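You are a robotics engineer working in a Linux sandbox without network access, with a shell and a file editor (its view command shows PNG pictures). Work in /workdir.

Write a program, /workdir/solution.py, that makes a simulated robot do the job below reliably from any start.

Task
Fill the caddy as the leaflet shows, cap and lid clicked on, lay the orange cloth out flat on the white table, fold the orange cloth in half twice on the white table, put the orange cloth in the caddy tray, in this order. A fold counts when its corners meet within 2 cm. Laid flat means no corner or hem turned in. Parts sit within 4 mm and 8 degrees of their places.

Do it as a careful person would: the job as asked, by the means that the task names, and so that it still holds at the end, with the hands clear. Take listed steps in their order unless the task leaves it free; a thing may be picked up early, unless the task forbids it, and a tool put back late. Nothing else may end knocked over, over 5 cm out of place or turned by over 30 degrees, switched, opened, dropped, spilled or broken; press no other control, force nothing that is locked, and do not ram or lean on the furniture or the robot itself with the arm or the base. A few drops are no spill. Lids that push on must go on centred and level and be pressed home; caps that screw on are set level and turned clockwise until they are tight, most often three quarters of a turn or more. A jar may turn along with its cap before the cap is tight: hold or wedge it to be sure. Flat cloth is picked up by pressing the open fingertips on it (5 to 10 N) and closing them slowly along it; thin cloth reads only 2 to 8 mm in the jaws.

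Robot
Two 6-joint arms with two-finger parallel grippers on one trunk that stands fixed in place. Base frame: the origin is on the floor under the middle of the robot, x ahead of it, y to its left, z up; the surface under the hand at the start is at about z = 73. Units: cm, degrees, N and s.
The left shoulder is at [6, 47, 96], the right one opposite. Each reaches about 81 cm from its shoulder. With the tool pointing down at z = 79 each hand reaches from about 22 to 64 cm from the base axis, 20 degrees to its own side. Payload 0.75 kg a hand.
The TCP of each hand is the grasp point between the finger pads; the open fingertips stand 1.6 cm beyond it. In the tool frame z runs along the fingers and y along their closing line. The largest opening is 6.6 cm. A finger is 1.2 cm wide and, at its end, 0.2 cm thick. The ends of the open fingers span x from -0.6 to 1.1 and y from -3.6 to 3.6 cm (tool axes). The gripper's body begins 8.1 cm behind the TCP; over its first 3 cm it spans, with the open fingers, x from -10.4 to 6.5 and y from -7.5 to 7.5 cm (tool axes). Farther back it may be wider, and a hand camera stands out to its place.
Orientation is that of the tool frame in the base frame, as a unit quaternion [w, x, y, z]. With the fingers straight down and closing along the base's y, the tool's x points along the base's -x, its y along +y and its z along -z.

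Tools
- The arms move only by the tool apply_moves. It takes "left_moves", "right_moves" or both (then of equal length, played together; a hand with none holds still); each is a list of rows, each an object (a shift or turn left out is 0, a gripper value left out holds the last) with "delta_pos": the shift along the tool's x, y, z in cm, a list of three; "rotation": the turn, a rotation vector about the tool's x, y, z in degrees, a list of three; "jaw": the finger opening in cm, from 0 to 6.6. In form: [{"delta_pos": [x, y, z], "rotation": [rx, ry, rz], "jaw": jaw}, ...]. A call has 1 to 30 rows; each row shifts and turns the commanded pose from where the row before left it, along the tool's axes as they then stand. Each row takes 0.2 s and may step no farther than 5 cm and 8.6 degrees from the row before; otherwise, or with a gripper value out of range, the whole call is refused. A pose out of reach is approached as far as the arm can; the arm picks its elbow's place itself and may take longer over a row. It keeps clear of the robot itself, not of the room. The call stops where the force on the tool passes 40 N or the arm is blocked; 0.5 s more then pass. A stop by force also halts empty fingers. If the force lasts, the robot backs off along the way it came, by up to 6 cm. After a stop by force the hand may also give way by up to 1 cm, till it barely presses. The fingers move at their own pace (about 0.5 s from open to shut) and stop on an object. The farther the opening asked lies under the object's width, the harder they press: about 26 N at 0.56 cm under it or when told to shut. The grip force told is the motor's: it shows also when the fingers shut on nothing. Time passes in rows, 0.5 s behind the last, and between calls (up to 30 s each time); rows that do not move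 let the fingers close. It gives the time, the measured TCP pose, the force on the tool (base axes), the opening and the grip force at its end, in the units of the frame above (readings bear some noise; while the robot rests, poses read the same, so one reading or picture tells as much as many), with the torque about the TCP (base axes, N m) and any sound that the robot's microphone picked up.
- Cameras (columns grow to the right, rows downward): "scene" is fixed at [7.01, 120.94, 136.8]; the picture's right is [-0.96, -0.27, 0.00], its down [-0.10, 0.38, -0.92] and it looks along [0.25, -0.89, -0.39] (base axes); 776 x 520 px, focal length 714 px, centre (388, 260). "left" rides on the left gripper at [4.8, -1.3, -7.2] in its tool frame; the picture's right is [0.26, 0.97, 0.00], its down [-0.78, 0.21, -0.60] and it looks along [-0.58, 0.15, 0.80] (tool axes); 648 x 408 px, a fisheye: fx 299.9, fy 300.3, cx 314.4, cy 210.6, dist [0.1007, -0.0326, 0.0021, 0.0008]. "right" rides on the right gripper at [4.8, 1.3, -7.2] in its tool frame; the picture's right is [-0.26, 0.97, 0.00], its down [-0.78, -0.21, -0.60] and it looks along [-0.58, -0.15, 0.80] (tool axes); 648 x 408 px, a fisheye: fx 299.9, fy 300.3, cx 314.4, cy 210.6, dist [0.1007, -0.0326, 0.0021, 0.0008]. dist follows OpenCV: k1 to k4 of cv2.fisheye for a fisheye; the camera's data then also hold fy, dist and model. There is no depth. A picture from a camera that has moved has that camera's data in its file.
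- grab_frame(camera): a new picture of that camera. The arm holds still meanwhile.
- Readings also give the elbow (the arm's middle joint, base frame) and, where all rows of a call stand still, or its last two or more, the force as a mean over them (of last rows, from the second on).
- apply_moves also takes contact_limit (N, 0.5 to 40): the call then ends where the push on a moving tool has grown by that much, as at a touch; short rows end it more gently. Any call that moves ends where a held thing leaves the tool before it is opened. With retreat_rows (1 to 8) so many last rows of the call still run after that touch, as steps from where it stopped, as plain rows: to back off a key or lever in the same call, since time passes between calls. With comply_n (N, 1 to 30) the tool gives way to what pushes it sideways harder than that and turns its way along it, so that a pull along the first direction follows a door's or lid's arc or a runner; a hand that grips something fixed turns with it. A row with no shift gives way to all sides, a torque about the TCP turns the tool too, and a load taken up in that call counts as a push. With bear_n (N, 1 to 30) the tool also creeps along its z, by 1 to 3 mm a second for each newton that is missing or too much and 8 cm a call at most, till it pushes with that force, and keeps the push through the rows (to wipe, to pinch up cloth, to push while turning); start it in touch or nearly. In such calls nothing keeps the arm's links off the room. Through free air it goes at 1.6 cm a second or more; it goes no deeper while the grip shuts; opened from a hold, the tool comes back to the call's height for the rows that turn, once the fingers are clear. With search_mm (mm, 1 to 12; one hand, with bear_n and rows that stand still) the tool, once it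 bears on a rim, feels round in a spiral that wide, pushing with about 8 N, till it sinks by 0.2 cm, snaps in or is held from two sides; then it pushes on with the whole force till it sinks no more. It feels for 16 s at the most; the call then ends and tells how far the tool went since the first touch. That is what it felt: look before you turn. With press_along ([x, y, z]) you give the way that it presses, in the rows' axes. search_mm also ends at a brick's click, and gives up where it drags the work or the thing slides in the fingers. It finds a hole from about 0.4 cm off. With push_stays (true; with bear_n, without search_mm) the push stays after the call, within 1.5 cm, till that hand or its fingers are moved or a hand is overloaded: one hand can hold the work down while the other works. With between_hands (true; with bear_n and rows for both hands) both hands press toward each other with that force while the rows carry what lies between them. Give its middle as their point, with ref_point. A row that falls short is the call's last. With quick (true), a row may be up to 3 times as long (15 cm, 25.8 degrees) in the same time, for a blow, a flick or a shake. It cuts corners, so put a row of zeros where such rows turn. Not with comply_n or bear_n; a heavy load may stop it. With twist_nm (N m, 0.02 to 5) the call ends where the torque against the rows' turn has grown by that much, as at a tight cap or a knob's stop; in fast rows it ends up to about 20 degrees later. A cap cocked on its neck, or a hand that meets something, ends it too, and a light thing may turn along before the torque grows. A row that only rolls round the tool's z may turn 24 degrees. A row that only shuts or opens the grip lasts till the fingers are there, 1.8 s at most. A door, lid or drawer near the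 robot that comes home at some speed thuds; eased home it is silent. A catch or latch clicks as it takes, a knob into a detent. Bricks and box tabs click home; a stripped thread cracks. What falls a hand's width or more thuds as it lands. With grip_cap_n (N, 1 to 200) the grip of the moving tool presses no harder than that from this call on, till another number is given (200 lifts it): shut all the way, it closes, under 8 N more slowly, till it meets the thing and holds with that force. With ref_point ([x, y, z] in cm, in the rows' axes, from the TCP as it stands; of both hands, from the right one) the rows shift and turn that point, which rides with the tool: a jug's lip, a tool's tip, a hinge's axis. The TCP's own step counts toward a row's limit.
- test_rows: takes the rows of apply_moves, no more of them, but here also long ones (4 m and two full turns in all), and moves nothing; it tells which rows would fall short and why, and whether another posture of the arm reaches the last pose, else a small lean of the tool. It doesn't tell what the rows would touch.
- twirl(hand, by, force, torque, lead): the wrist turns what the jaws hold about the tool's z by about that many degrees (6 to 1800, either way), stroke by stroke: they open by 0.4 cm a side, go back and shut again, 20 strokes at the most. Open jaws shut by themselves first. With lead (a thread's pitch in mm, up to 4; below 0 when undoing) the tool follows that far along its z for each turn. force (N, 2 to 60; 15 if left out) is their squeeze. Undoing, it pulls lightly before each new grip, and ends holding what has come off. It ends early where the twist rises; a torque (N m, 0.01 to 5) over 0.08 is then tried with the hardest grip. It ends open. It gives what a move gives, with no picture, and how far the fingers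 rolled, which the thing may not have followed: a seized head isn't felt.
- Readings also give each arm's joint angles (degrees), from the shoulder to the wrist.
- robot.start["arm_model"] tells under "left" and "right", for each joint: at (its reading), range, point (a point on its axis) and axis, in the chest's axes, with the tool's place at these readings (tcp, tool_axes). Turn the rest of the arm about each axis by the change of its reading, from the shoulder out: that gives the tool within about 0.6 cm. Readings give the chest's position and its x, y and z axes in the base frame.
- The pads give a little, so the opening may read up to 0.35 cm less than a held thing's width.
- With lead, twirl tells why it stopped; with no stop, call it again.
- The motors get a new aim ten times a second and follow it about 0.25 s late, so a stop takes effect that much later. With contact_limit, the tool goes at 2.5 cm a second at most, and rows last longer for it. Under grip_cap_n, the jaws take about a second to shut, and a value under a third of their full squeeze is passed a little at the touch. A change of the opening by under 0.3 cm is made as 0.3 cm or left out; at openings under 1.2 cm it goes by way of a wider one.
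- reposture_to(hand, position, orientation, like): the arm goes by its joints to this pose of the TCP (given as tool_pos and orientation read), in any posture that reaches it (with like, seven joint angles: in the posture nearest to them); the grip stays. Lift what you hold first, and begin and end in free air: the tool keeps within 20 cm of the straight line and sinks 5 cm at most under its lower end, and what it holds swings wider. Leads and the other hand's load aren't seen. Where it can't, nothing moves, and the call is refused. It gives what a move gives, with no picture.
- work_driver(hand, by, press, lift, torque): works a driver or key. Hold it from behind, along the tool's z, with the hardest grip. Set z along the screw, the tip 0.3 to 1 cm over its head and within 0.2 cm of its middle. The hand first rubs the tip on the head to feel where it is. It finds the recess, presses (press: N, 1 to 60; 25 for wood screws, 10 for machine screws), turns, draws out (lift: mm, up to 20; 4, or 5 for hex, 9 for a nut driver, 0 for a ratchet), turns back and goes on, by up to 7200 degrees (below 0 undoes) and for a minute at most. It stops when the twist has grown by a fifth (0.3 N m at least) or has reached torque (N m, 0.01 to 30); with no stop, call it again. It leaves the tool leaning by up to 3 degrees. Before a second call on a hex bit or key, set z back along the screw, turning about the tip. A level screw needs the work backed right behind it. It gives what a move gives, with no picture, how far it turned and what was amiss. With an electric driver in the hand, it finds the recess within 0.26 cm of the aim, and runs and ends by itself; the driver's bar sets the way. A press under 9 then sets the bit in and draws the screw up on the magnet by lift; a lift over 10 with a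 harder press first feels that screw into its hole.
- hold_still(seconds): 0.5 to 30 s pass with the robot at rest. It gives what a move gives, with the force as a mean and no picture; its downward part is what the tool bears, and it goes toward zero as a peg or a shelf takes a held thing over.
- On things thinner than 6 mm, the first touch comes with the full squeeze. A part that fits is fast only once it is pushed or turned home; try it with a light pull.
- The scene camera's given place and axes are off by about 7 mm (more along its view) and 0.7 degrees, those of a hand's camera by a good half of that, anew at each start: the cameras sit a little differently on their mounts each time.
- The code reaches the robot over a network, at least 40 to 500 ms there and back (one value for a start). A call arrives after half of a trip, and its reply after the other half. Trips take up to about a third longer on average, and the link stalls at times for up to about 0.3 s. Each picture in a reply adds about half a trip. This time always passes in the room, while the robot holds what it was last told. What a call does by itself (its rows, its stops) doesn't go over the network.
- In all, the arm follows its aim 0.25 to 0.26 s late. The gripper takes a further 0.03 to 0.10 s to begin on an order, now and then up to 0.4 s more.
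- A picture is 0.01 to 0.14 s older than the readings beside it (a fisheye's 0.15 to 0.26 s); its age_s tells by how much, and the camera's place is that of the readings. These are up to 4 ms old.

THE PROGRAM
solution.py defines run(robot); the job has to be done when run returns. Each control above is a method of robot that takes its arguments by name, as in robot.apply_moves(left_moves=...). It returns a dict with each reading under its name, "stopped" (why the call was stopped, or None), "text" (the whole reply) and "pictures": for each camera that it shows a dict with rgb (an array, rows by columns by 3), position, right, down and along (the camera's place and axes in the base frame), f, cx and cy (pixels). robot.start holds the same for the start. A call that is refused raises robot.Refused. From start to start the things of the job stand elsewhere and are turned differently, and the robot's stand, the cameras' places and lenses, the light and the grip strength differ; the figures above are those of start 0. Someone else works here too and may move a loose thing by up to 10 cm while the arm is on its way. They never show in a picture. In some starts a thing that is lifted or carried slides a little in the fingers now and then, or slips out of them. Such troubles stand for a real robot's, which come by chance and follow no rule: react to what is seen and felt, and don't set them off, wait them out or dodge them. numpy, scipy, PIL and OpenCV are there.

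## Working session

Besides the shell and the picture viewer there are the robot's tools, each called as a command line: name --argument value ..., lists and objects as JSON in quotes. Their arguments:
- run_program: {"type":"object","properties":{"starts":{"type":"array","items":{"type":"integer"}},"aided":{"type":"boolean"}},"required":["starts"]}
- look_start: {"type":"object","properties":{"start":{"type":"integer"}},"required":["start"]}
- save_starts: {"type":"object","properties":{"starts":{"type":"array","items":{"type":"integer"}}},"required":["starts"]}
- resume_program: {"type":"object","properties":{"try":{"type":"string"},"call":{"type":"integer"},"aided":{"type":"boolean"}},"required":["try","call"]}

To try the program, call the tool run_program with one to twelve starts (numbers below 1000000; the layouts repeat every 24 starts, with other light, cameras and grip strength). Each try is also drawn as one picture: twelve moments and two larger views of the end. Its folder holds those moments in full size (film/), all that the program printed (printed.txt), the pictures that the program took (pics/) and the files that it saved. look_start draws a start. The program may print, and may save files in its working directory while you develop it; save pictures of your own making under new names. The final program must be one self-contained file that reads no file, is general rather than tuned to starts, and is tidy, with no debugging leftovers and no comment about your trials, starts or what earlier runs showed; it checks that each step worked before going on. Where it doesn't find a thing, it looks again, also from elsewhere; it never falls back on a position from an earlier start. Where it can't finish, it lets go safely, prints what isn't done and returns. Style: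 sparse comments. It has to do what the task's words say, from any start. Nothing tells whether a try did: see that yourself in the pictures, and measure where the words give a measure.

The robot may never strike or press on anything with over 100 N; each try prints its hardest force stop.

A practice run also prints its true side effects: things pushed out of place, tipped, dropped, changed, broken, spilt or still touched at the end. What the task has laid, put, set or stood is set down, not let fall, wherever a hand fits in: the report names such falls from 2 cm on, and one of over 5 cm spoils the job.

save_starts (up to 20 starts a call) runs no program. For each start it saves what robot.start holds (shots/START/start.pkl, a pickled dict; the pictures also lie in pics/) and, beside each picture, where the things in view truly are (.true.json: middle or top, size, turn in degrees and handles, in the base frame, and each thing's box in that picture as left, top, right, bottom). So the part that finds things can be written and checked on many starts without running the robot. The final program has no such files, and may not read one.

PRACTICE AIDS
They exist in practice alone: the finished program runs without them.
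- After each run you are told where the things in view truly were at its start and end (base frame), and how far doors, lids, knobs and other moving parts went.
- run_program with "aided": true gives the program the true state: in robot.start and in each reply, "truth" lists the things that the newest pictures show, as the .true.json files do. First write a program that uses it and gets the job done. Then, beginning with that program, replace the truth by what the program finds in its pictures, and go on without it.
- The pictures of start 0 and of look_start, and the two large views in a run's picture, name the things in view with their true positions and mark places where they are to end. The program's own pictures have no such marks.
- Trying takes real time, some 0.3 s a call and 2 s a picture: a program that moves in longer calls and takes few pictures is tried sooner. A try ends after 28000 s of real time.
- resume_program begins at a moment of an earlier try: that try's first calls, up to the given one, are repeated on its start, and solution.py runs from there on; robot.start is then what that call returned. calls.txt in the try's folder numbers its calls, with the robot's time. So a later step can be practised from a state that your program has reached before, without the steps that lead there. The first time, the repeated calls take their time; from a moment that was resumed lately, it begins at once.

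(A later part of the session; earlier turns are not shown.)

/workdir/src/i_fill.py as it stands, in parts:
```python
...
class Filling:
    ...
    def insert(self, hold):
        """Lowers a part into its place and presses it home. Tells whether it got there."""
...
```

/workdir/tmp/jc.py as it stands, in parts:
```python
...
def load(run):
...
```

```bash
cd /workdir && for r in runs/02[014]_start3; do echo == $r; cat $r/notes.txt 2>/dev/null | cut -c1-250 | tail -32; done; grep -h -A14 FLAT runs/033_start16/notes.txt | cut -c1-250
```

```text
== runs/020_start3
TICKET 2
4 down L [22.3 18.  94.3] 6.56 R [ 42.4 -12.9  73. ] 6.6 | [35.3 12.4 73.6] [ 36.2 -14.8  73.1] [ 36.7 -14.1  73.4] [35.7 10.1 73.3]
6 shut L [22.2 18.  94.3] 6.56 R [ 42.9 -11.8  73.1] 0.26 | [35.5 10.2 73.7] [ 39.2 -16.4  73.1] [ 39.  -15.5  74. ] [35.9  8.  73.3]
10 s 1 z 6 L [22.2 18.  94.2] 6.56 R [ 42.2 -11.2  77.2] 0.24 | [35.5 10.2 73.6] [ 37.9 -15.2  76.4] [ 37.5 -14.2  77.7] [35.9  8.  73.3]
14 s 4 z 15 L [22.2 18.1 94.2] 6.56 R [42.5 -8.5 86. ] 0.24 | [35.5  7.7 73.7] [ 38.6 -12.8  85.5] [ 37.5 -10.9  86.6] [35.9  5.5 73.3]
15 s 3 z 25 L [22.2 18.1 94.2] 6.56 R [42.5 -8.6 96.1] 0.24 | [36.  -6.3 73.1] [ 38.4 -13.   95.9] [ 37.4 -11.   96.6] [37.2 -8.3 73.6]
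19 s -3 z 25 L [22.2 18.1 94.2] 6.56 R [ 42.8 -14.6  96.7] 0.24 | [ 36.7 -14.9  73.1] [ 39.2 -19.3  96.5] [ 37.8 -17.2  97.1] [ 38.  -16.6  74. ]
20 s -3 z 22 L [22.2 18.1 94.2] 6.56 R [ 42.8 -14.7  94.6] 0.24 | [ 36.6 -14.8  73.1] [ 38.8 -19.   94.1] [ 37.6 -17.   94.8] [ 37.6 -15.9  73.1]
21 s 0 z 20 L [22.2 18.1 94.2] 6.56 R [ 42.7 -12.2  92.5] 0.24 | [ 36.6 -14.7  73.1] [ 38.9 -16.6  92.1] [ 37.6 -14.6  92.8] [ 37.5 -15.4  73.2]
25 s 4 z 17 L [22.2 18.1 94.2] 6.56 R [42.5 -8.2 89.5] 0.24 | [ 36.6 -14.6  73.1] [ 38.9 -12.9  89.1] [ 37.5 -10.7  89.8] [ 37.5 -15.2  73.2]
26 s 9 z 13 L [22.2 18.1 94.2] 6.56 R [42.4 -3.4 85.9] 0.24 | [ 36.6 -14.7  73.1] [38.8 -8.1 85.5] [37.4 -5.8 86.1] [ 37.9 -14.9  73.2]
30 s 11 z 10 L [22.2 18.1 94.2] 6.56 R [42.4 -1.4 82.4] 0.24 | [ 36.6 -14.7  73.1] [38.4 -5.7 81.8] [37.4 -3.7 82.3] [ 37.9 -14.9  73.2]
31 s 9 z 7 L [22.2 18.1 94.2] 6.56 R [41.8 -3.2 78. ] 0.24 | [ 36.6 -14.7  73.1] [37.5 -6.4 76.4] [36.6 -4.6 78. ] [ 37.9 -14.9  73.2]
35 s 6 z 4 L [22.2 18.1 94.2] 6.56 R [41.8 -6.2 75.2] 0.24 | [ 36.6 -14.7  73.1] [37.1 -8.8 73.4] [36.8 -8.1 75.2] [ 37.9 -14.9  73.2]
39 s 4 z 1 L [22.2 18.1 94.2] 6.56 R [42.  -7.6 73.3] 0.24 | [ 36.6 -14.7  73.1] [ 36.3 -10.3  73.3] [36.9 -9.9 73.8] [ 37.9 -14.9  73.2]
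43 released L [22.2 18.1 94.2] 6.56 R [42.1 -8.3 79. ] 5.51 | [ 36.9 -15.1  73.1] [35.9 -8.4 73.1] [36.5 -8.7 73.4] [ 38.4 -15.3  73.2]
48 SURVEY 1 area 0.27 open 0.27 [ 36.9 -15.1  73.1  35.9  -8.4  73.1  36.5  -8.7  73.4  38.4 -15.3  73.2] flat False stray 1.0
== runs/021_start3
TICKET 0
4 down L [24.   6.1 94.4] 6.56 R [ 42.4 -13.8  73. ] 4.27 | [35.3 12.4 73.6] [ 36.3 -14.8  73.1] [ 36.7 -14.1  73.6] [35.7 10.1 73.3]
6 shut L [24.   6.2 94.3] 6.56 R [ 42.9 -12.7  73.1] 0.26 | [35.5 11.3 73.6] [ 37.9 -15.6  73.4] [ 37.2 -13.5  73.9] [35.9  9.1 73.3]
10 lift z 6.0 L [24.   6.2 94.3] 6.56 R [ 42.1 -12.4  77.2] 0.26 | [35.9 11.2 73.7] [ 36.7 -11.9  79.1] [ 36.5 -10.1  77.3] [36.3  9.  73.3]
14 lift z 15.0 L [24.   6.2 94.3] 6.56 R [42.5 -9.6 86.1] 0.26 | [36.2  8.1 73.7] [38.  -6.3 87.3] [38.  -5.3 85.3] [36.5  5.9 73.3]
15 lift z 26.6 L [24.   6.2 94.3] 6.56 R [ 42.5 -10.8  97.7] 0.26 | [37.1 -7.8 73.1] [37.7 -7.7 98.1] [38.3 -6.  96.7] [37.9 -9.9 73.7]
19 b -0.5 z 26.6 L [24.   6.2 94.2] 6.56 R [ 42.8 -16.6  98.3] 0.26 | [ 37.6 -15.5  73.1] [ 37.8 -13.7  98.5] [ 38.5 -11.9  97.2] [ 38.4 -17.3  74.2]
20 b 0.0 z 22.6 L [24.   6.2 94.2] 6.56 R [ 43.  -16.5  95.4] 0.26 | [ 37.7 -15.4  73.1] [ 37.7 -14.1  95. ] [ 38.2 -12.1  94.4] [ 38.7 -17.   73.1]
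21 b 3.5 z 20.1 L [24.   6.2 94.2] 6.56 R [ 42.6 -13.2  92.6] 0.26 | [ 37.8 -15.2  73.1] [ 37.5 -10.8  91.8] [37.8 -8.9 91.4] [ 38.7 -16.8  73.2]
25 b 8.0 z 17.1 L [24.   6.2 94.2] 6.56 R [42.5 -8.8 89.7] 0.26 | [ 37.8 -15.1  73.1] [37.4 -6.6 88.4] [37.5 -4.8 88.2] [ 38.7 -16.7  73.1]
26 b 12.5 z 13.1 L [24.   6.2 94.2] 6.56 R [42.4 -4.4 85.6] 0.26 | [ 37.8 -15.1  73.1] [37.4 -2.4 84.1] [37.2 -1.2 83.7] [ 38.7 -16.6  73.2]
30 share 1.00 z 10.1 L [24.   6.2 94.2] 6.56 R [43.2 -3.6 82.6] 0.26 | [ 37.7 -15.1  73.1] [38.2 -1.3 81.3] [38.  -0.1 80.9] [ 38.6 -16.6  73.2]
31 share 0.65 z 7.9 L [24.   6.2 94.2] 6.56 R [43.2 -7.1 79.1] 0.26 | [ 37.7 -15.1  73.1] [37.7 -6.5 78. ] [38.  -3.4 78.8] [ 38.6 -16.6  73.2]
35 share 0.30 z 4.9 L [24.   6.2 94.2] 6.56 R [ 43.1 -10.6  76.3] 0.26 | [ 37.7 -15.1  73.1] [ 37.7 -10.2  74.9] [37.6 -8.3 76.9] [ 38.6 -16.6  73.2]
36 share 0.08 z 2.5 L [24.   6.2 94.2] 6.56 R [ 43.1 -12.7  74.2] 0.26 | [ 37.8 -15.1  73.1] [ 37.6 -11.9  73.4] [ 38.  -11.2  73.9] [ 38.7 -16.6  73.1]
40 share 0.00 z 0.6 L [24.   6.2 94.1] 6.56 R [ 43.9 -13.2  73.4] 0.26 | [ 38.8 -15.4  73.1] [ 38.4 -11.9  73.3] [ 39.1 -11.3  73.4] [ 39.8 -17.   73.2]
44 opened L [24.   6.2 94.1] 6.56 R [ 44.  -14.5  73.2] 4.1 | [ 39.5 -16.8  73.1] [ 38.4 -11.2  73.4] [ 38.5 -11.1  74. ] [ 40.4 -18.7  73.2]
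45 released L [24.   6.2 94.1] 6.56 R [ 43.7 -15.5  78.8] 4.15 | [ 39.4 -16.7  73.1] [ 38.2 -11.4  73.1] [ 37.7 -11.7  73.9] [ 40.3 -18.7  73.2]
SPREAD 7.6
54 SURVEY 1 area 0.22 open 0.24 [ 39.4 -16.7  73.1  38.2 -11.4  73.1  37.7 -11.7  73.9  40.3 -18.7  73.2] flat False stray 1.31
== runs/024_start3
34    down [array([34.9, 18.8]), array([28.6, -2.7])] L [38.  18.8 78. ] 0.17 R [29.8 -2.8 76.9] 0.14 | [27.1 22.5 72. ] [28.2 -3.8 67.6] [30.2 -4.3 77.8] [38.4 18.8 79.5]
38 STOP left hand out of rea
38    off L [36.6 19.3 78.4] 1.56 R [28.8 -3.4 77.9] 1.63 | [27.1 22.5 71.9] [27.9 -3.9 67.6] [28.  -4.  73.8] [34.8 21.8 73.2]
SPREAD [ 6.2  7.8 26.6 26.7 26.8 27.2]
41 STOP left hand out of rea
42 SURVEY 2 area 0.51 open 0.52 [27.1 22.5 71.9 27.9 -3.9 67.6 28.  -4.  73.8 34.8 21.8 73.2] flat False stray 2.88
44 STOP left hand out of rea
46 STOP left hand out of rea
47 STOP left hand out of rea
49 STOP left hand out of rea
50 STOP left hand out of rea
51 STOP left hand out of rea
51  HEM l roll 2 tilt [ 20. -18.] corner [23.3 -4. ] False depth 26.61 inset 9.92 level 5.29 GAP 2.6
53 STOP left hand out of rea
54 STOP left hand out of rea
59  HEM l roll 0 tilt [ 4. -1.] corner [23.3 -4. ] False depth 3.25 inset 6.63 level -0.01 GAP 0.19
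61    page L [30.8 -2.3 76.9] 0.19 | [27.2 19.  69.4] [28.1 -6.5 67.7] [30.2 -2.5 78.1] [32.9 19.2 73.1]
63    page L [31.3  1.1 81.4] 0.19 | [27.2 19.1 69.4] [28.3 -6.7 67.4] [30.7  0.9 82.5] [32.9 19.2 73.1]
65    page L [31.8  4.6 83. ] 0.19 | [27.2 19.2 69.4] [29.  -7.1 68.7] [31.1  4.4 84.1] [32.9 19.2 73.1]
69    land 0.68 l seen (array([25.9, 20.9]), 72) L [31.8 11.7 79.9] 0.19 | [27.3 19.3 69.4] [27.4 -5.7 73.3] [31.3 11.8 81. ] [32.9 19.3 73.1]
71    land 0.38 l seen (array([25.7, 20.2]), 75) L [31.1 12.8 77.4] 0.19 | [27.2 19.3 69.4] [23.5 -1.7 70.7] [30.8 13.2 78.5] [32.9 19.4 73.1]
72    near L [31.3 13.6 76.5] 0.19 | [27.2 19.3 69.4] [23.1 -1.1 70.8] [31.1 14.1 77.6] [32.9 19.4 73.1]
74    down [array([31.9, 16.1])] L [31.3 13.6 76.5] 0.19 | [27.2 19.3 69.4] [23.1 -1.1 70.8] [31.1 14.1 77.6] [32.9 19.4 73.1]
77    off L [31.3 13.7 76.5] 1.58 | [27.3 19.3 69.4] [23.3 -1.3 70.5] [33.7 18.6 74.3] [32.9 19.5 73.1]
SPREAD [ 1.7  6.7  8.1 21.  22.8 23.1]
81 SURVEY 3 area 0.31 open 0.35 [27.3 19.3 69.4 23.3 -1.3 70.5 33.7 18.6 74.3 32.9 19.5 73.1] flat False stray 2.34
88  HEM r roll 2 tilt [0. 2.] corner [24.7 -2.8] False depth 3.75 inset 5.75 level -0.16 GAP 0.0
96  HEM r roll 0 tilt [-0.  0.] corner [24.3 -2.5] False depth 3.77 inset 6.44 level -0.3 GAP 0.0
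104 STOP stopped in row 10 (right hand): the force on the tool passed its limit at 40 N (the readin
105  HEM r roll 4 tilt [1. 5.] corner [24.5 -2.7] False depth 4.13 inset 5.96 level -0.07 GAP 0.15
SPREAD [ 1.7  6.7  8.1 21.  22.8 23.1]
tray [ 50.3 -30.   73. ]
230    FLAT | 
237   Hem l 0 corner [53.8 16.6] off [ 0.9 -0.3  0.1] yaw -91 skew 0 pitch 0 op 3.35 depth 2.67 inset 1.72 level -0.02 GAP 0.26
243   Hem r 0 corner [52.3 -9.8] off [0.8 0.8 0.6] yaw 89 skew 0 pitch 10 op 3.35 depth 1.46 inset 1.77 level 0.38 GAP 0.2
245    top L [40.2 14.5 82.3] 0.20 R [39.6 -8.7 83.1] 0.18 | [ 27.3 -10.4  73.1] [39.2 -8.4 85.2] [40.2 15.6 83.2] [28.8 16.5 73.2]
247    land l target [27.  16.4] seen (array([28.7, 16.5]), 92) L [36.8 14.4 79.7] 0.20 R [36.2 -8.9 80.2] 0.18 | [ 27.1 -10.4  73.1] [35.5 -8.7 82.2] [36.7 15.4 80.6] [28.8 16.4 73.2]
248    land r target [ 26.5 -10.7] seen (array([ 27.2, -10.3]), 91) L [36.8 14.4 79.7] 0.20 R [36.2 -8.9 80.2] 0.18 | [ 27.1 -10.4  73.1] [35.5 -8.7 82.2] [36.7 15.4 80.6] [28.8 16.4 73.2]
250    land l target [28.7 16.5] seen (array([28.7, 16.5]), 92) L [35.3 14.3 77.9] 0.20 R [33.5 -8.4 78.2] 0.18 | [ 27.1 -10.4  73.1] [32.7 -8.3 80.2] [35.2 15.4 78.8] [28.8 16.4 73.2]
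251    land r target [ 27.2 -10.3] seen (array([ 27.2, -10.1]), 91) L [35.3 14.3 77.9] 0.20 R [33.5 -8.4 78.2] 0.18 | [ 27.1 -10.4  73.1] [32.7 -8.3 80.2] [35.2 15.4 78.8] [28.8 16.4 73.2]
254    down [array([31.3, 14.7, 74.2]), array([28.7, -8.4, 74.6])] L [31.2 14.6 74. ] 0.20 R [28.7 -8.8 73.6] 0.18 | [ 25.4 -10.1  73.1] [28.3 -8.8 75.7] [31.  15.6 74.9] [29.  16.3 73.2]
256 STOP left hand out of reach, approached as far as the arm can: row 3 (row 3: the arm would meet the robot's body; short by 0.
258 SURVEY 6 area 0.51 open 0.50 [ 24.5 -10.5  73.1  25.3  -9.9  73.8  29.1  15.7  73.4  29.2  16.2  73.2] [ 0.5  1.2 25.9 26.4 26.6 27.1] 
258    box 28.25 x 13.55 fill 0.964 | 
266   Hem l 0 corner [ 24.4 -10.6] off [ 0.4 -0.9  0.1] yaw -20 skew -10 pitch 16 op 3.9 depth 3.3 inset 5.21 level -0.17 GAP 0.22
268    top L [31.6  2.6 80.6] 0.22 | [28.   1.  82.2] [28.7  2.9 83.5] [28.1 12.7 73.3] [28.5 13.5 73.2]
270    land l target [29.1 17.5] seen None L [32.1  6.  78.2] 0.22 | [28.5  4.4 79.8] [29.2  6.4 81.1] [28.1 12.7 73.3] [28.5 13.5 73.1]
```

```bash
cd /workdir; for r in runs/01[89]* runs/02[0-3]* runs/03[4-7]* runs/033_start16 runs/033_start0; do echo $r $(stat -c '%w | %y' $r/log.pkl | cut -c12-19,49-57) $(python - <<E
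import sys; sys.path.insert(0,'tmp')
import pickle
f=open('$r/log.pkl','rb');o=[]
while True:
    try:o.append(pickle.load(f))
    except Exception: break
ts=[e[3]['time'] for e in o if 'time' in e[3]]
print('real %.0f sim %.0f calls %d'%(o[-1][4],ts[-1]-ts[0],len(o)))
E
); done; cat exp/f5.py | head -30
```

```text
runs/018_start3 04:30:08 04:32:50 real 162 sim 40 calls 45
runs/019_start3 04:33:24 04:36:22 real 178 sim 46 calls 45
runs/020_start3 04:37:06 04:40:55 real 229 sim 46 calls 49
runs/021_start3 04:46:14 04:51:05 real 291 sim 50 calls 55
runs/022_start3 04:51:52 04:56:46 real 293 sim 49 calls 55
runs/023_start3 04:57:50 05:03:10 real 321 sim 65 calls 76
runs/034_start16 08:50:47 08:57:19 real 392 sim 119 calls 66
runs/035_start16 09:02:50 09:09:18 real 388 sim 121 calls 77
runs/036_start16 09:11:37 09:12:57 real 80 sim 40 calls 23
runs/037_start16 09:15:14 09:22:48 real 454 sim 110 calls 68
runs/033_start16 07:27:50 07:53:22 real 1532 sim 520 calls 299
runs/033_start0 07:27:07 07:58:03 real 1856 sim 592 calls 337

def edge_pose(arm, p, way, opening, roll, outside=0.8):
    yaw = arm.yaw_at(p, heading(way) - 90)
    tip = at(p + (opening / 2 - outside) * way, TABLE + opening / 2 * math.sin(math.radians(roll)))
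    poses = [tip_pose(tip, yaw, roll * way + lean * toward(yaw)) for lean in range(0, 36, 3)]
    return next((q for q in poses if arm.spare(q) > 0.8), poses[-1])


def edge_of(sheet, p, way, width=0.8):
    s = np.arange(-4, 4, 0.05)
    inside = np.max([sheet.depth(p + s[:, None] * way + t * across(way)) for t in (-width, 0, width)], 0) > 0
    return p + way * s[inside.argmax()]


def edge_pinch(w, arm, p, way, opening=4.5, roll=5, force=7):
    c = w.cell
    q = edge_pose(arm, p, way, opening, roll)
    arm.go(raised(q, max(10, min(16, arm.aim[2] - q[2]))), raised(q, 5), jaw=opening, step=4.8, rest=1)
    sheet = Sheet(*w.views, [arm.look()], level=TABLE + 0.25)
    p2 = edge_of(sheet, p, way)
    q2 = edge_pose(arm, p2, way, opening, roll)
    arm.go(raised(q2, 0.7) + 0.6 * arm.miss(raised(q, 5)))
    arm.press(force, rest=4)
    arm.look()
    tell(c, 'EDGE planned %s seen %s off %s' % (p.round(1), p2.round(1), (arm.tip - tip_of(q2)).round(2)))
    arm.press(force, jaws=np.r_[np.linspace(opening, 0, int(opening / 0.45) + 1)[1:], 0, 0])
    arm.look()
    tell(c, '  shut')
    return q2
```

```bash
cd /workdir && cat runs/035_start16/notes.txt | cut -c1-220; python tmp/mr.py 4 0.9 120,0,560,330 035_start16:270-335
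```

```text
260 SURVEY 7 area 0.5 open 0.50 [ 24.5 -10.5  73.1  25.3  -9.9  73.8  29.1  15.7  73.4  29.2  16.2  73.2] [ 0.5  1.2 25.9 26.4 26.6 27.1] 
264    slide0 [33.2  2.4 73.2] [-9.4 10.6 -1.5] | 
265    slide1 [41.4  1.3 73.3] [-104.1   -2.6  -14.1] | 
268 SURVEY 8 area 0.5 open 0.50 [27.1  8.4 73.1 27.8  7.7 73.9 53.3  9.8 73.4 54.  10.  73.1] [ 0.8  1.3 25.6 26.2 26.3 26.9] 
276 STOP left hand out of reach, approached as far as the arm can: row 3 (row 3: joint 2 at its end (1 is at the shoulder); short
277 STOP left hand out of reach, approached as far as the arm can: row 1 (row 1: joint 2 at its end (1 is at the shoulder); short
278 STOP stopped in row 2 (left hand): the held thing left the tool; the commanded pose is now the 
278   Hem l 0 corner [54.1 10.3] off [0.2 0.1 0.5] yaw -86 skew 0 pitch 12 op 3.45 depth 2.69 inset 1.68 level 0.1 GAP 0.95
   par {'PULL': 0} shut [ 1.   0.6  0.   1.3  1.  -0.1  0.7 -0.4  1.3 -0.4 -0.5  0.4]
   up 0.95 [52.9  8.8 76.4] [28.1  9.  73.1 29.1  8.6 73.8 53.4  9.7 77.1 54.  10.1 73.4]
286 SURVEY 9 area 0.51 open 0.50 [28.1  9.  73.1 29.2  8.7 73.8 54.9  9.6 74.1 54.3 10.  73.4] [ 1.   1.3 25.1 25.7 26.2 26.8] 
294   Hem l 0 corner [28.1  9.1] off [ 2.7 -0.5  0. ] yaw -87 skew 0 pitch 0 op 3.3 depth 2.91 inset 1.7 level -0.16 GAP 0.24
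   par {'PULL': 2.5} shut [ 3.5 -1.3 -0.1  2.  -0.6  0.5 -0.5  0.2 -0.2 -0.5  0.1 -0.1]
   up 0.22 [31.9  8.  74.6] [31.9  9.  74.6 31.6  9.3 76.  54.4  9.8 74.  53.9 10.1 73.3]
302 SURVEY 10 area 0.48 open 0.47 [31.3  9.4 73.1 31.   9.1 73.7 54.4  9.8 73.9 53.8 10.2 73.3] [ 0.7  0.9 22.5 22.8 23.1 23.4] 
310   Hem l 0 corner [55.7 10.7] off [0.7 0.3 0.2] yaw 2 skew 0 pitch 0 op 2.9 depth 2.59 inset 8.62 level -0.08 GAP 0.84
   par {'PULL': 0} shut [-1.5  0.2  0.  -1.6  0.2  0.   0.4  1.3 -0.1  0.   0.7  0. ]
   up 0.15 [46.4  9.7 74.3] [29.8  9.6 73.1 29.5  9.3 73.7 53.7 11.8 75.1 53.6 11.4 73.4]
318 SURVEY 11 area 0.5 open 0.49 [29.1  9.6 73.1 28.8  9.3 73.7 54.2 13.7 73.9 54.1 13.3 73.4] [ 0.6  0.7 25.3 25.4 25.6 25.8] 
326   Hem l 0 corner [55.3 14.2] off [ 1.5 -2.4  0.1] yaw 8 skew 0 pitch 0 op 2.7 depth 2.66 inset 17.61 level -0.11 GAP 0.22
   par {'PULL': 2.5} shut [ 0.4 -1.1  0.   0.7 -0.8  0.1 -0.2  0.   0.  -0.3  0.1  0. ]
   up 0.20 [38.1  8.3 74.3] [28.7  8.2 73.1 28.8  8.1 73.8 53.2 14.2 73.8 53.  13.9 73.3]
334 SURVEY 12 area 0.49 open 0.49 [29.4  7.8 73.1 29.5  7.7 73.7 54.2 13.5 74.  54.  13.2 73.4] [ 0.6  0.7 25.1 25.2 25.4 25.5] 
```

View /workdir/tmp/m.png

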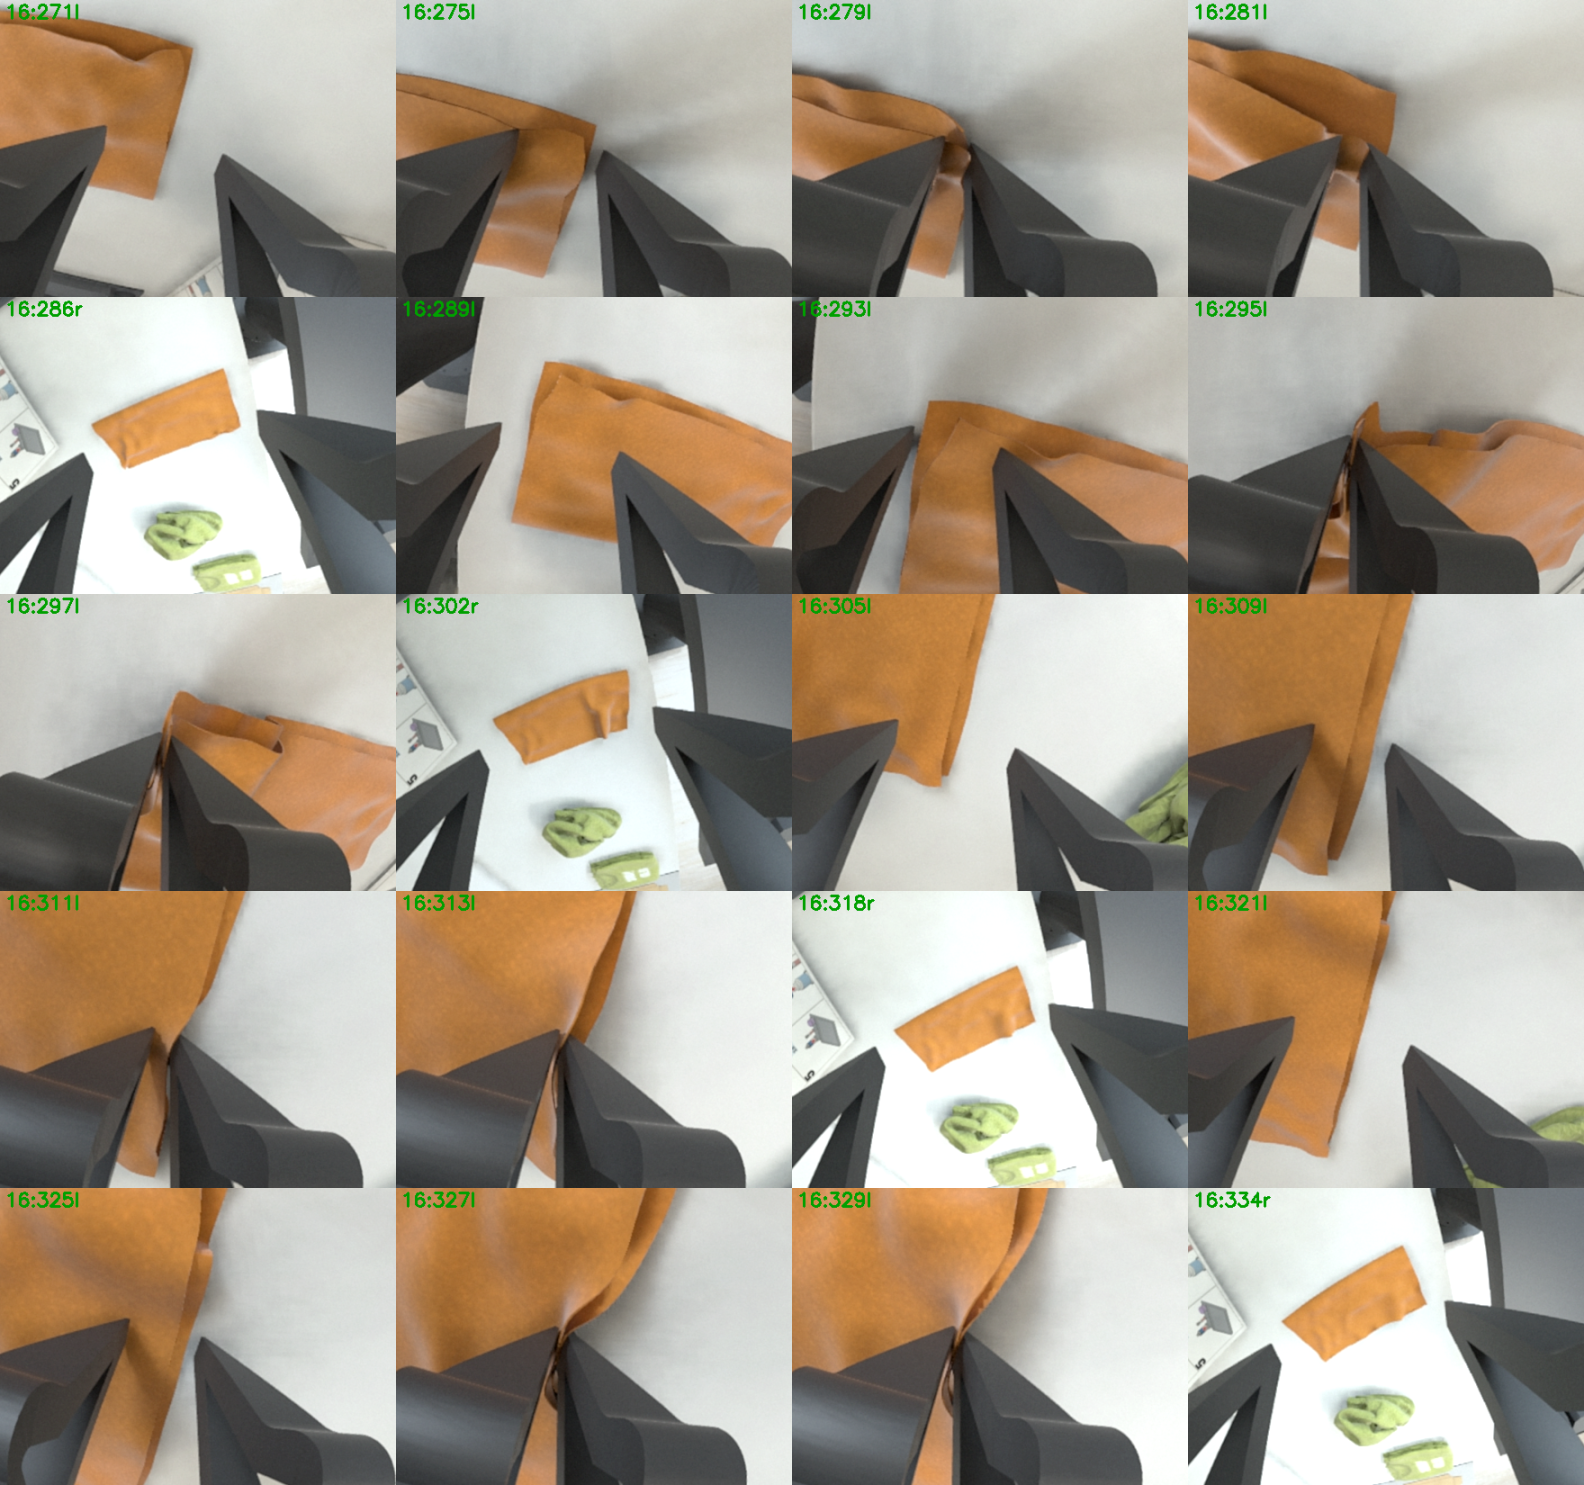

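```bash
cd /workdir && cat src/i_fill.py
```

```text
# ---------------------------------------------------------------- filling the caddy

class Hold:
    """A part in a hand: its base and its axis in the tool frame."""

    def __init__(self, arm, part):
        q = arm.now
        self.arm, self.part, self.pitch = arm, part, norm(q[4:])
        part.foot = part.hidden = 0.0
        self.base, self.axis = (part.base - q[:3]) @ axes(q) * [1, 0, 1], unit(UP @ axes(q) * [1, 0, 1])

    def world(self):
        q = self.arm.now
        return q[:3] + axes(q) @ self.base, axes(q) @ self.axis

    def pose(self, base, yaw, up=UP):
        """The hand's pose that stands the part on a point."""
        R = attitude(yaw, self.pitch * toward(yaw))
        R = Rotation.align_vectors([up], [R @ self.axis])[0].as_matrix() @ R
        return self.arm.as_pose(base - R @ self.base, R)

    def measure(self, view, hidden=0.0):
        """Follows the part if it has shifted in the fingers. hidden: how deep it is in its socket."""
        q, bands = self.arm.now, self.part.shown(hidden)
        best = self.part.fit(view, *self.world(), [0.15, 0.1, 0.15, 0.7, 1, 0.1], axes(q), bands)
        trial, least = best, max(best[2] + 0.1, 0.55)
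        for _ in range(3 if best[2] < 0.88 else 0):
            trial = self.part.fit(view, *trial[:2], [0.3, 0.1, 0.5, 1, 5, 0.1], axes(q), bands)
            if trial[2] > least:
                best, least = trial, trial[2]
        old = self.base, self.axis
        if best[2] > 0.55:
            self.base, self.axis = (best[0] - q[:3]) @ axes(q), best[1] @ axes(q)
        note('     in hand %.2f' % best[2], self.base - old[0], np.degrees(self.axis - old[1]).round(1))
        return best[2] > 0.55

    def kept(self):
        return abs(self.arm.gap - 2 * self.part.radius + 0.1) < 0.5


class Filling:
    def __init__(self, cell):
        self.cell, self.left, self.right = cell, cell.left, cell.right

    def on_table(self, base):
        return 20 < base[0] < self.cell.caddy.origin[0] + 19 and abs(base[1]) < 62

    def seek(self, part, views):
        found = part.find(views, self.on_table)
        part.base = part.base if found is None else found
        return found is not None

    def search(self, part):
        """Looks for a part from above, first where it was last seen."""
        spots = [vec(36, y) for y in (-30, -8, 14, -46)]
        if part.base is not None:
            spots.insert(0, part.base[:2])
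        views, part.base = [], None
        for spot in spots:
            arm = self.left if spot[1] > -2 else self.right
            views.append(self.cell.look_from(arm, arm.viewing(at(spot, TABLE), 36, arm.azimuth(spot))))
            if self.seek(part, views):
                note(self.cell.robot.n, '  found', part.name, part.base)
                return
        raise Trouble('the %s was not found' % part.name)

    def best_yaw(self, arm, pose_for, gap, balls, around=165, least=0.8):
        """The yaw at which the hand has most room to come straight down to a pose, or None."""
        best = (0.2, None)
        azimuth = arm.azimuth(pose_for(0))
        for off in np.linspace(-around, around, 23):
            q = pose_for(azimuth + off)
            spare = min(arm.spare(q), arm.spare(raised(q, 4)))
            if spare > least:
                room = min(clearance(raised(q, z), gap, balls) for z in (0, 2.5, 5, 8))
                best = max(best, (min(room, 2) + 0.1 * min(spare, 3) - 0.002 * abs(off), azimuth + off), key=lambda b: b[0])
        return best[1]

    def placing_yaw(self, arm, part, goal, pose_for, least):
        balls = self.cell.obstacles(part)
        balls = balls[np.linalg.norm(balls[:, :2] - goal[:2], axis=1) > 3.1]
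        return self.best_yaw(arm, pose_for, 2 * part.radius + 1.4, balls, 66, least)

    def plan_grasp(self, arm, part, goal):
        """A grasp from which the part can also be stood on the goal, or None."""
        balls = self.cell.obstacles(part)
        for pitch in range(8, 39, 3):
            def grasp(yaw, base=part.base):
                return tip_pose(base + part.grip * UP, yaw, pitch * toward(yaw))

            if self.placing_yaw(arm, part, goal, lambda yaw: grasp(yaw, goal), 2.0) is not None:
                yaw = self.best_yaw(arm, grasp, part.opening, balls)
                if yaw is not None:
                    return grasp(yaw)
        return None

    def travel(self, arm, q, part=None, **options):
        """Goes to a pose above everything on the way. A held part is carried no higher than need be."""
        high = TABLE + 14.5
        if part:
            balls, path = self.cell.obstacles(part), np.linspace(arm.tip, tip_of(q), 20)
            near = np.linalg.norm(balls[:, None, :2] - path[:, :2], axis=2).min(1) - balls[:, 3] < 6
            high = min(high, (balls[near, 2] + balls[near, 3]).max(initial=TABLE + 4) + 2.5) + part.grip
        return arm.fly(raised(arm.aim, max(0, high - arm.tip[2])), raised(q, max(0, high - tip_of(q)[2])), q, **options)

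    def let_go(self, arm, part):
        arm.go(raised(arm.aim, 0.2), jaw=2 * part.radius + 1.4, rest=2)
        arm.creep(raised(arm.now, part.height - part.grip + 2.5), 1.5, False)

    def pick(self, arm, part, q):
        """Grips a part. Gives the hold, or None if the grasp has to be planned anew."""
        expected, over = part.base, part.height - part.grip + 2.5
        self.cell.park(*[other for other in self.cell.arms if other is not arm])
        self.travel(arm, q + np.r_[-2 * toward(q[3]), over + 1.5, 0, 0, 0], jaw=part.opening)
        if not self.seek(part, [arm.look()]):
            note(self.cell.robot.n, '  NOT SEEN', part.name)
            return self.search(part)
        note(self.cell.robot.n, '  pick', arm.side, part.name, q.round(), 'seen', part.base - expected)
        if norm(part.base - expected) > 2.5:
            return None
        q[:3] += part.base - expected
        arm.go(raised(q, over))
        wait = max(0.3, 1.5 - part.grip)
        for _ in range(2):
            arm.settle(raised(q, wait), 0.3, 2)
            view = arm.look()
            base, _, share = max((part.fit(view, part.base + 0.3 * at(toward(q[3]), 0) * k, UP, [0.5, 0.5, 0.25, 0.1, 0.1, 0.1])
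                                  for k in (0, -1, 1)), key=lambda fit: fit[2])
            note('     close %.2f' % share, base - part.base, 'miss', base + part.grip * UP - arm.tip)
            if share < 0.4:
                arm.go(raised(q, over))
                return None
            q[:3] += base - part.base
            part.base = base
            if norm((tip_of(q) - arm.tip)[:2]) < 0.6 and share > 0.7:
                break
        arm.settle(q, 0.2, 2 if part.grip > 1.5 else 1)
        arm.jaw(0, rest=2)
        if part.foot:
            self.cell.fixtures.append((*part.base[:2], TABLE + 0.8, 2.4))
        hold = Hold(arm, part)
        note('     gap', arm.gap, hold.base, hold.axis)
        if not hold.kept():
            self.let_go(arm, part)
            return None
        arm.creep(raised(arm.now, 3.5), 1.0, False)
        return hold

    def sight_caddy(self, hold, slack):
        view = hold.arm.look()
        hold.measure(view)
        hold.part.hide(view, *hold.world())
        placed, clear = [part for part in self.cell.parts if part.placed], view.clear
        for part in placed:
            part.hide(view, part.base, UP, max(0, Caddy.SOCKETS[part.socket][4] - part.seat))
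        seen = self.cell.caddy.seen_in(view, slack, 0.7)
        if hold.part.name == 'cap' and not (seen and seen.share > 0.7):
            view.clear, caddy = clear, self.cell.caddy
            base, _, share = placed[-1].fit(view, placed[-1].base, UP, [slack / 2, slack / 2, 0.1, 0.1, 0.1, 0.1])
            note('    by spray', share, base - placed[-1].base)
            if share > 0.6:
                seen = Caddy(caddy.origin, caddy.yaw)
                seen.origin, seen.R, seen.share, seen.count = caddy.origin + base - placed[-1].base, caddy.R, share, 0
        if seen:
            self.cell.set_caddy(seen)
            note(self.cell.robot.n, '    caddy %.2f' % seen.share, seen.count, seen.origin, turn_of(seen.R), 'off', self.off(hold),
                 np.degrees(hold.world()[1] @ seen.R)[:2].round(1))
        return seen is not None and seen.share > 0.55

    def off(self, hold):
        """How far a held part is from its seat, in the caddy's axes."""
        return (hold.world()[0] - self.cell.caddy.place_of(hold.part, hold.part.seat)) @ self.cell.caddy.R

    def bring(self, hold):
        """Carries a part to above its place. Gives the yaw of the hand, or None if the part is lost."""
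        arm, part, cell = hold.arm, hold.part, self.cell
        for _ in range(3):
            seat = cell.caddy.place_of(part, part.seat)
            yaw = self.placing_yaw(arm, part, seat, lambda yaw: hold.pose(seat, yaw), 0.5)
            if yaw is None:
                raise Trouble('the place of the %s is out of reach' % part.name)
            note('  bring', part.name, 'yaw', yaw, 'pitch', hold.pitch)
            self.travel(arm, hold.pose(cell.caddy.place_of(part, part.entry + 3.5), yaw), part)
            if not hold.kept():
                return None
            if self.sight_caddy(hold, 1.5):
                return yaw
            note('  CADDY NOT SEEN')
            cell.find_caddy(arm, hold)
        raise Trouble('the caddy could not be made out')

    def insert(self, hold):
        """Lowers a part into its place and presses it home. Tells whether it got there."""
        arm, part, cell = hold.arm, hold.part, self.cell
        depth, clicks = part.entry - part.seat, part.name != part.socket
        short = max(depth - 1.3, 0.1)

        def above(height):
            return hold.pose(cell.caddy.place_of(part, part.seat + height), yaw, cell.caddy.R[:, 2])

        def inside():
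            return self.off(hold)[2] < short + 0.45 and norm(self.off(hold)[:2]) < 0.9 and hold.kept()

        def state(label):
            note(cell.robot.n, '    ', label, self.off(hold), np.degrees(hold.world()[1])[:2].round(1), arm.gap, arm.force.round(),
                 [l[-20:] for l in cell.heard.split('\n') if l.startswith('heard') or 'first touch' in l])

        yaw = None
        for attempt in range(6):
            yaw = self.bring(hold) if yaw is None else yaw
            if yaw is None:
                return False
            arm.settle(above(depth + 1.0), 0.3, 2)
            if not hold.kept():
                return False
            if not self.sight_caddy(hold, 0.4):
                yaw = None
                continue
            if norm(self.off(hold)[:2]) > 0.5:
                arm.settle(above(depth + 1.0), 0.2, 2)
                self.sight_caddy(hold, 0.4)
            arm.settle(above(depth + 0.4), 0.1)
            state('poised')
            cell.clicked = False
            arm.creep(above(short), 0.3, False)
            state('lowered')
            if not inside() and not cell.clicked:
                if not arm.press(9, rest=4, search_mm=3 + attempt // 2):
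                    arm.unload()
                state('searched')
            if inside() and not clicks and self.off(hold)[2] > 0.6:
                arm.creep(raised(arm.now, 0.1 - self.off(hold)[2]), 0.5, False)
                state('seated')
            elif inside() and clicks and not cell.clicked:
                arm.creep(raised(arm.now, -0.9 - self.off(hold)[2]), 0.3, False)
                state('pushed')
                arm.unload()
            if inside() and not cell.clicked:
                hold.measure(arm.look(), 0 if clicks else depth - self.off(hold)[2])
                state('checked')
            if cell.clicked or self.off(hold)[2] < 1.2 and inside():
                self.let_go(arm, part)
                return (not clicks or cell.clicked or self.press_home(part, above(0))) and self.seated(part)
            arm.creep(raised(arm.now, depth + 1.3 - self.off(hold)[2]), 0.8, False)
        raise Trouble('the %s would not go into its place' % part.name)

    def seated(self, part):
        """Whether the hand's camera shows a part upright in its place."""
        seat = self.cell.caddy.place_of(part, part.seat)
        hidden = part.entry - part.seat if part.name == part.socket else 0
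        base, axis, share = part.fit(self.right.look(), seat, UP, [0.4, 0.4, 0.3, 1.5, 1.5, 0.1], bands=part.shown(hidden))
        note(self.cell.robot.n, '    SEATED %.2f' % share, base - seat, np.degrees(axis[:2]))
        return share > 0.5 and norm(base - seat) < 1.2

    def press_home(self, part, q):
        """Presses on top of a lid or cap with both fingertips. Tells whether it clicked."""
        arm = self.right
        top = tip_pose(self.cell.caddy.place_of(part, part.seat + part.height), q[3], q[4:])
        arm.go(raised(top, 2.5), jaw=1.2 * part.radius, rest=1)
        arm.settle(raised(top, 1.1), 0.2)
        arm.creep(raised(top, -0.5), 0.4, False)
        if not self.cell.clicked:
            arm.press(28, rest=5)
        note(self.cell.robot.n, '    pressed home', self.cell.clicked, arm.tip - tip_of(top))
        arm.unload()
        arm.creep(raised(arm.now, 3), 1.5, False)
        return self.cell.clicked

    def relay(self, part):
        """The left hand brings a part within the right hand's reach."""
        balls, arm = self.cell.obstacles(part), self.left
        spots = [vec(x, y, TABLE) for x in range(30, 42, 2) for y in range(-10, 2, 2)]
        spot = max(spots, key=lambda p: min(7, (np.linalg.norm(balls[:, :2] - p[:2], axis=1) - balls[:, 3]).min())
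                   - 0.05 * norm(p - vec(32, -5, TABLE)))
        q = self.plan_grasp(arm, part, spot)
        note('  relay', part.name, spot, q)
        if q is None:
            raise Trouble('the %s is out of reach' % part.name)
        hold = self.pick(arm, part, q)
        if not hold:
            return
        yaw = self.best_yaw(arm, lambda yaw: hold.pose(spot, yaw), part.opening, balls)
        self.travel(arm, hold.pose(spot + 3 * UP, yaw), part)
        if hold.kept():
            hold.measure(arm.look())
            arm.settle(hold.pose(spot + 0.7 * UP, yaw), 1, 1)
            arm.creep(hold.pose(spot - 0.4 * UP, yaw), 0.4, False)
            note('  relayed', hold.world())
            self.let_go(arm, part)
        part.base = at(hold.world()[0], TABLE)

    def put(self, part):
        for _ in range(7):
            q = self.plan_grasp(self.right, part, self.cell.caddy.place_of(part, part.seat))
            if q is None:
                self.relay(part)
                continue
            hold = self.pick(self.right, part, q)
            if hold and self.insert(hold):
                part.base, part.placed = self.cell.caddy.place_of(part, part.seat), True
                return
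            if hold:
                note(self.cell.robot.n, '  LOST', part.name, self.right.tip)
                part.base = at(self.right.tip, TABLE)
                self.search(part)
        raise Trouble('the %s could not be taken' % part.name)

    def fill(self):
        for part in self.cell.parts:
            self.seek(part, self.cell.views)
        for part in self.cell.parts:
            if part.base is None:
                self.search(part)
        for part in self.cell.parts:
            self.put(part)
```

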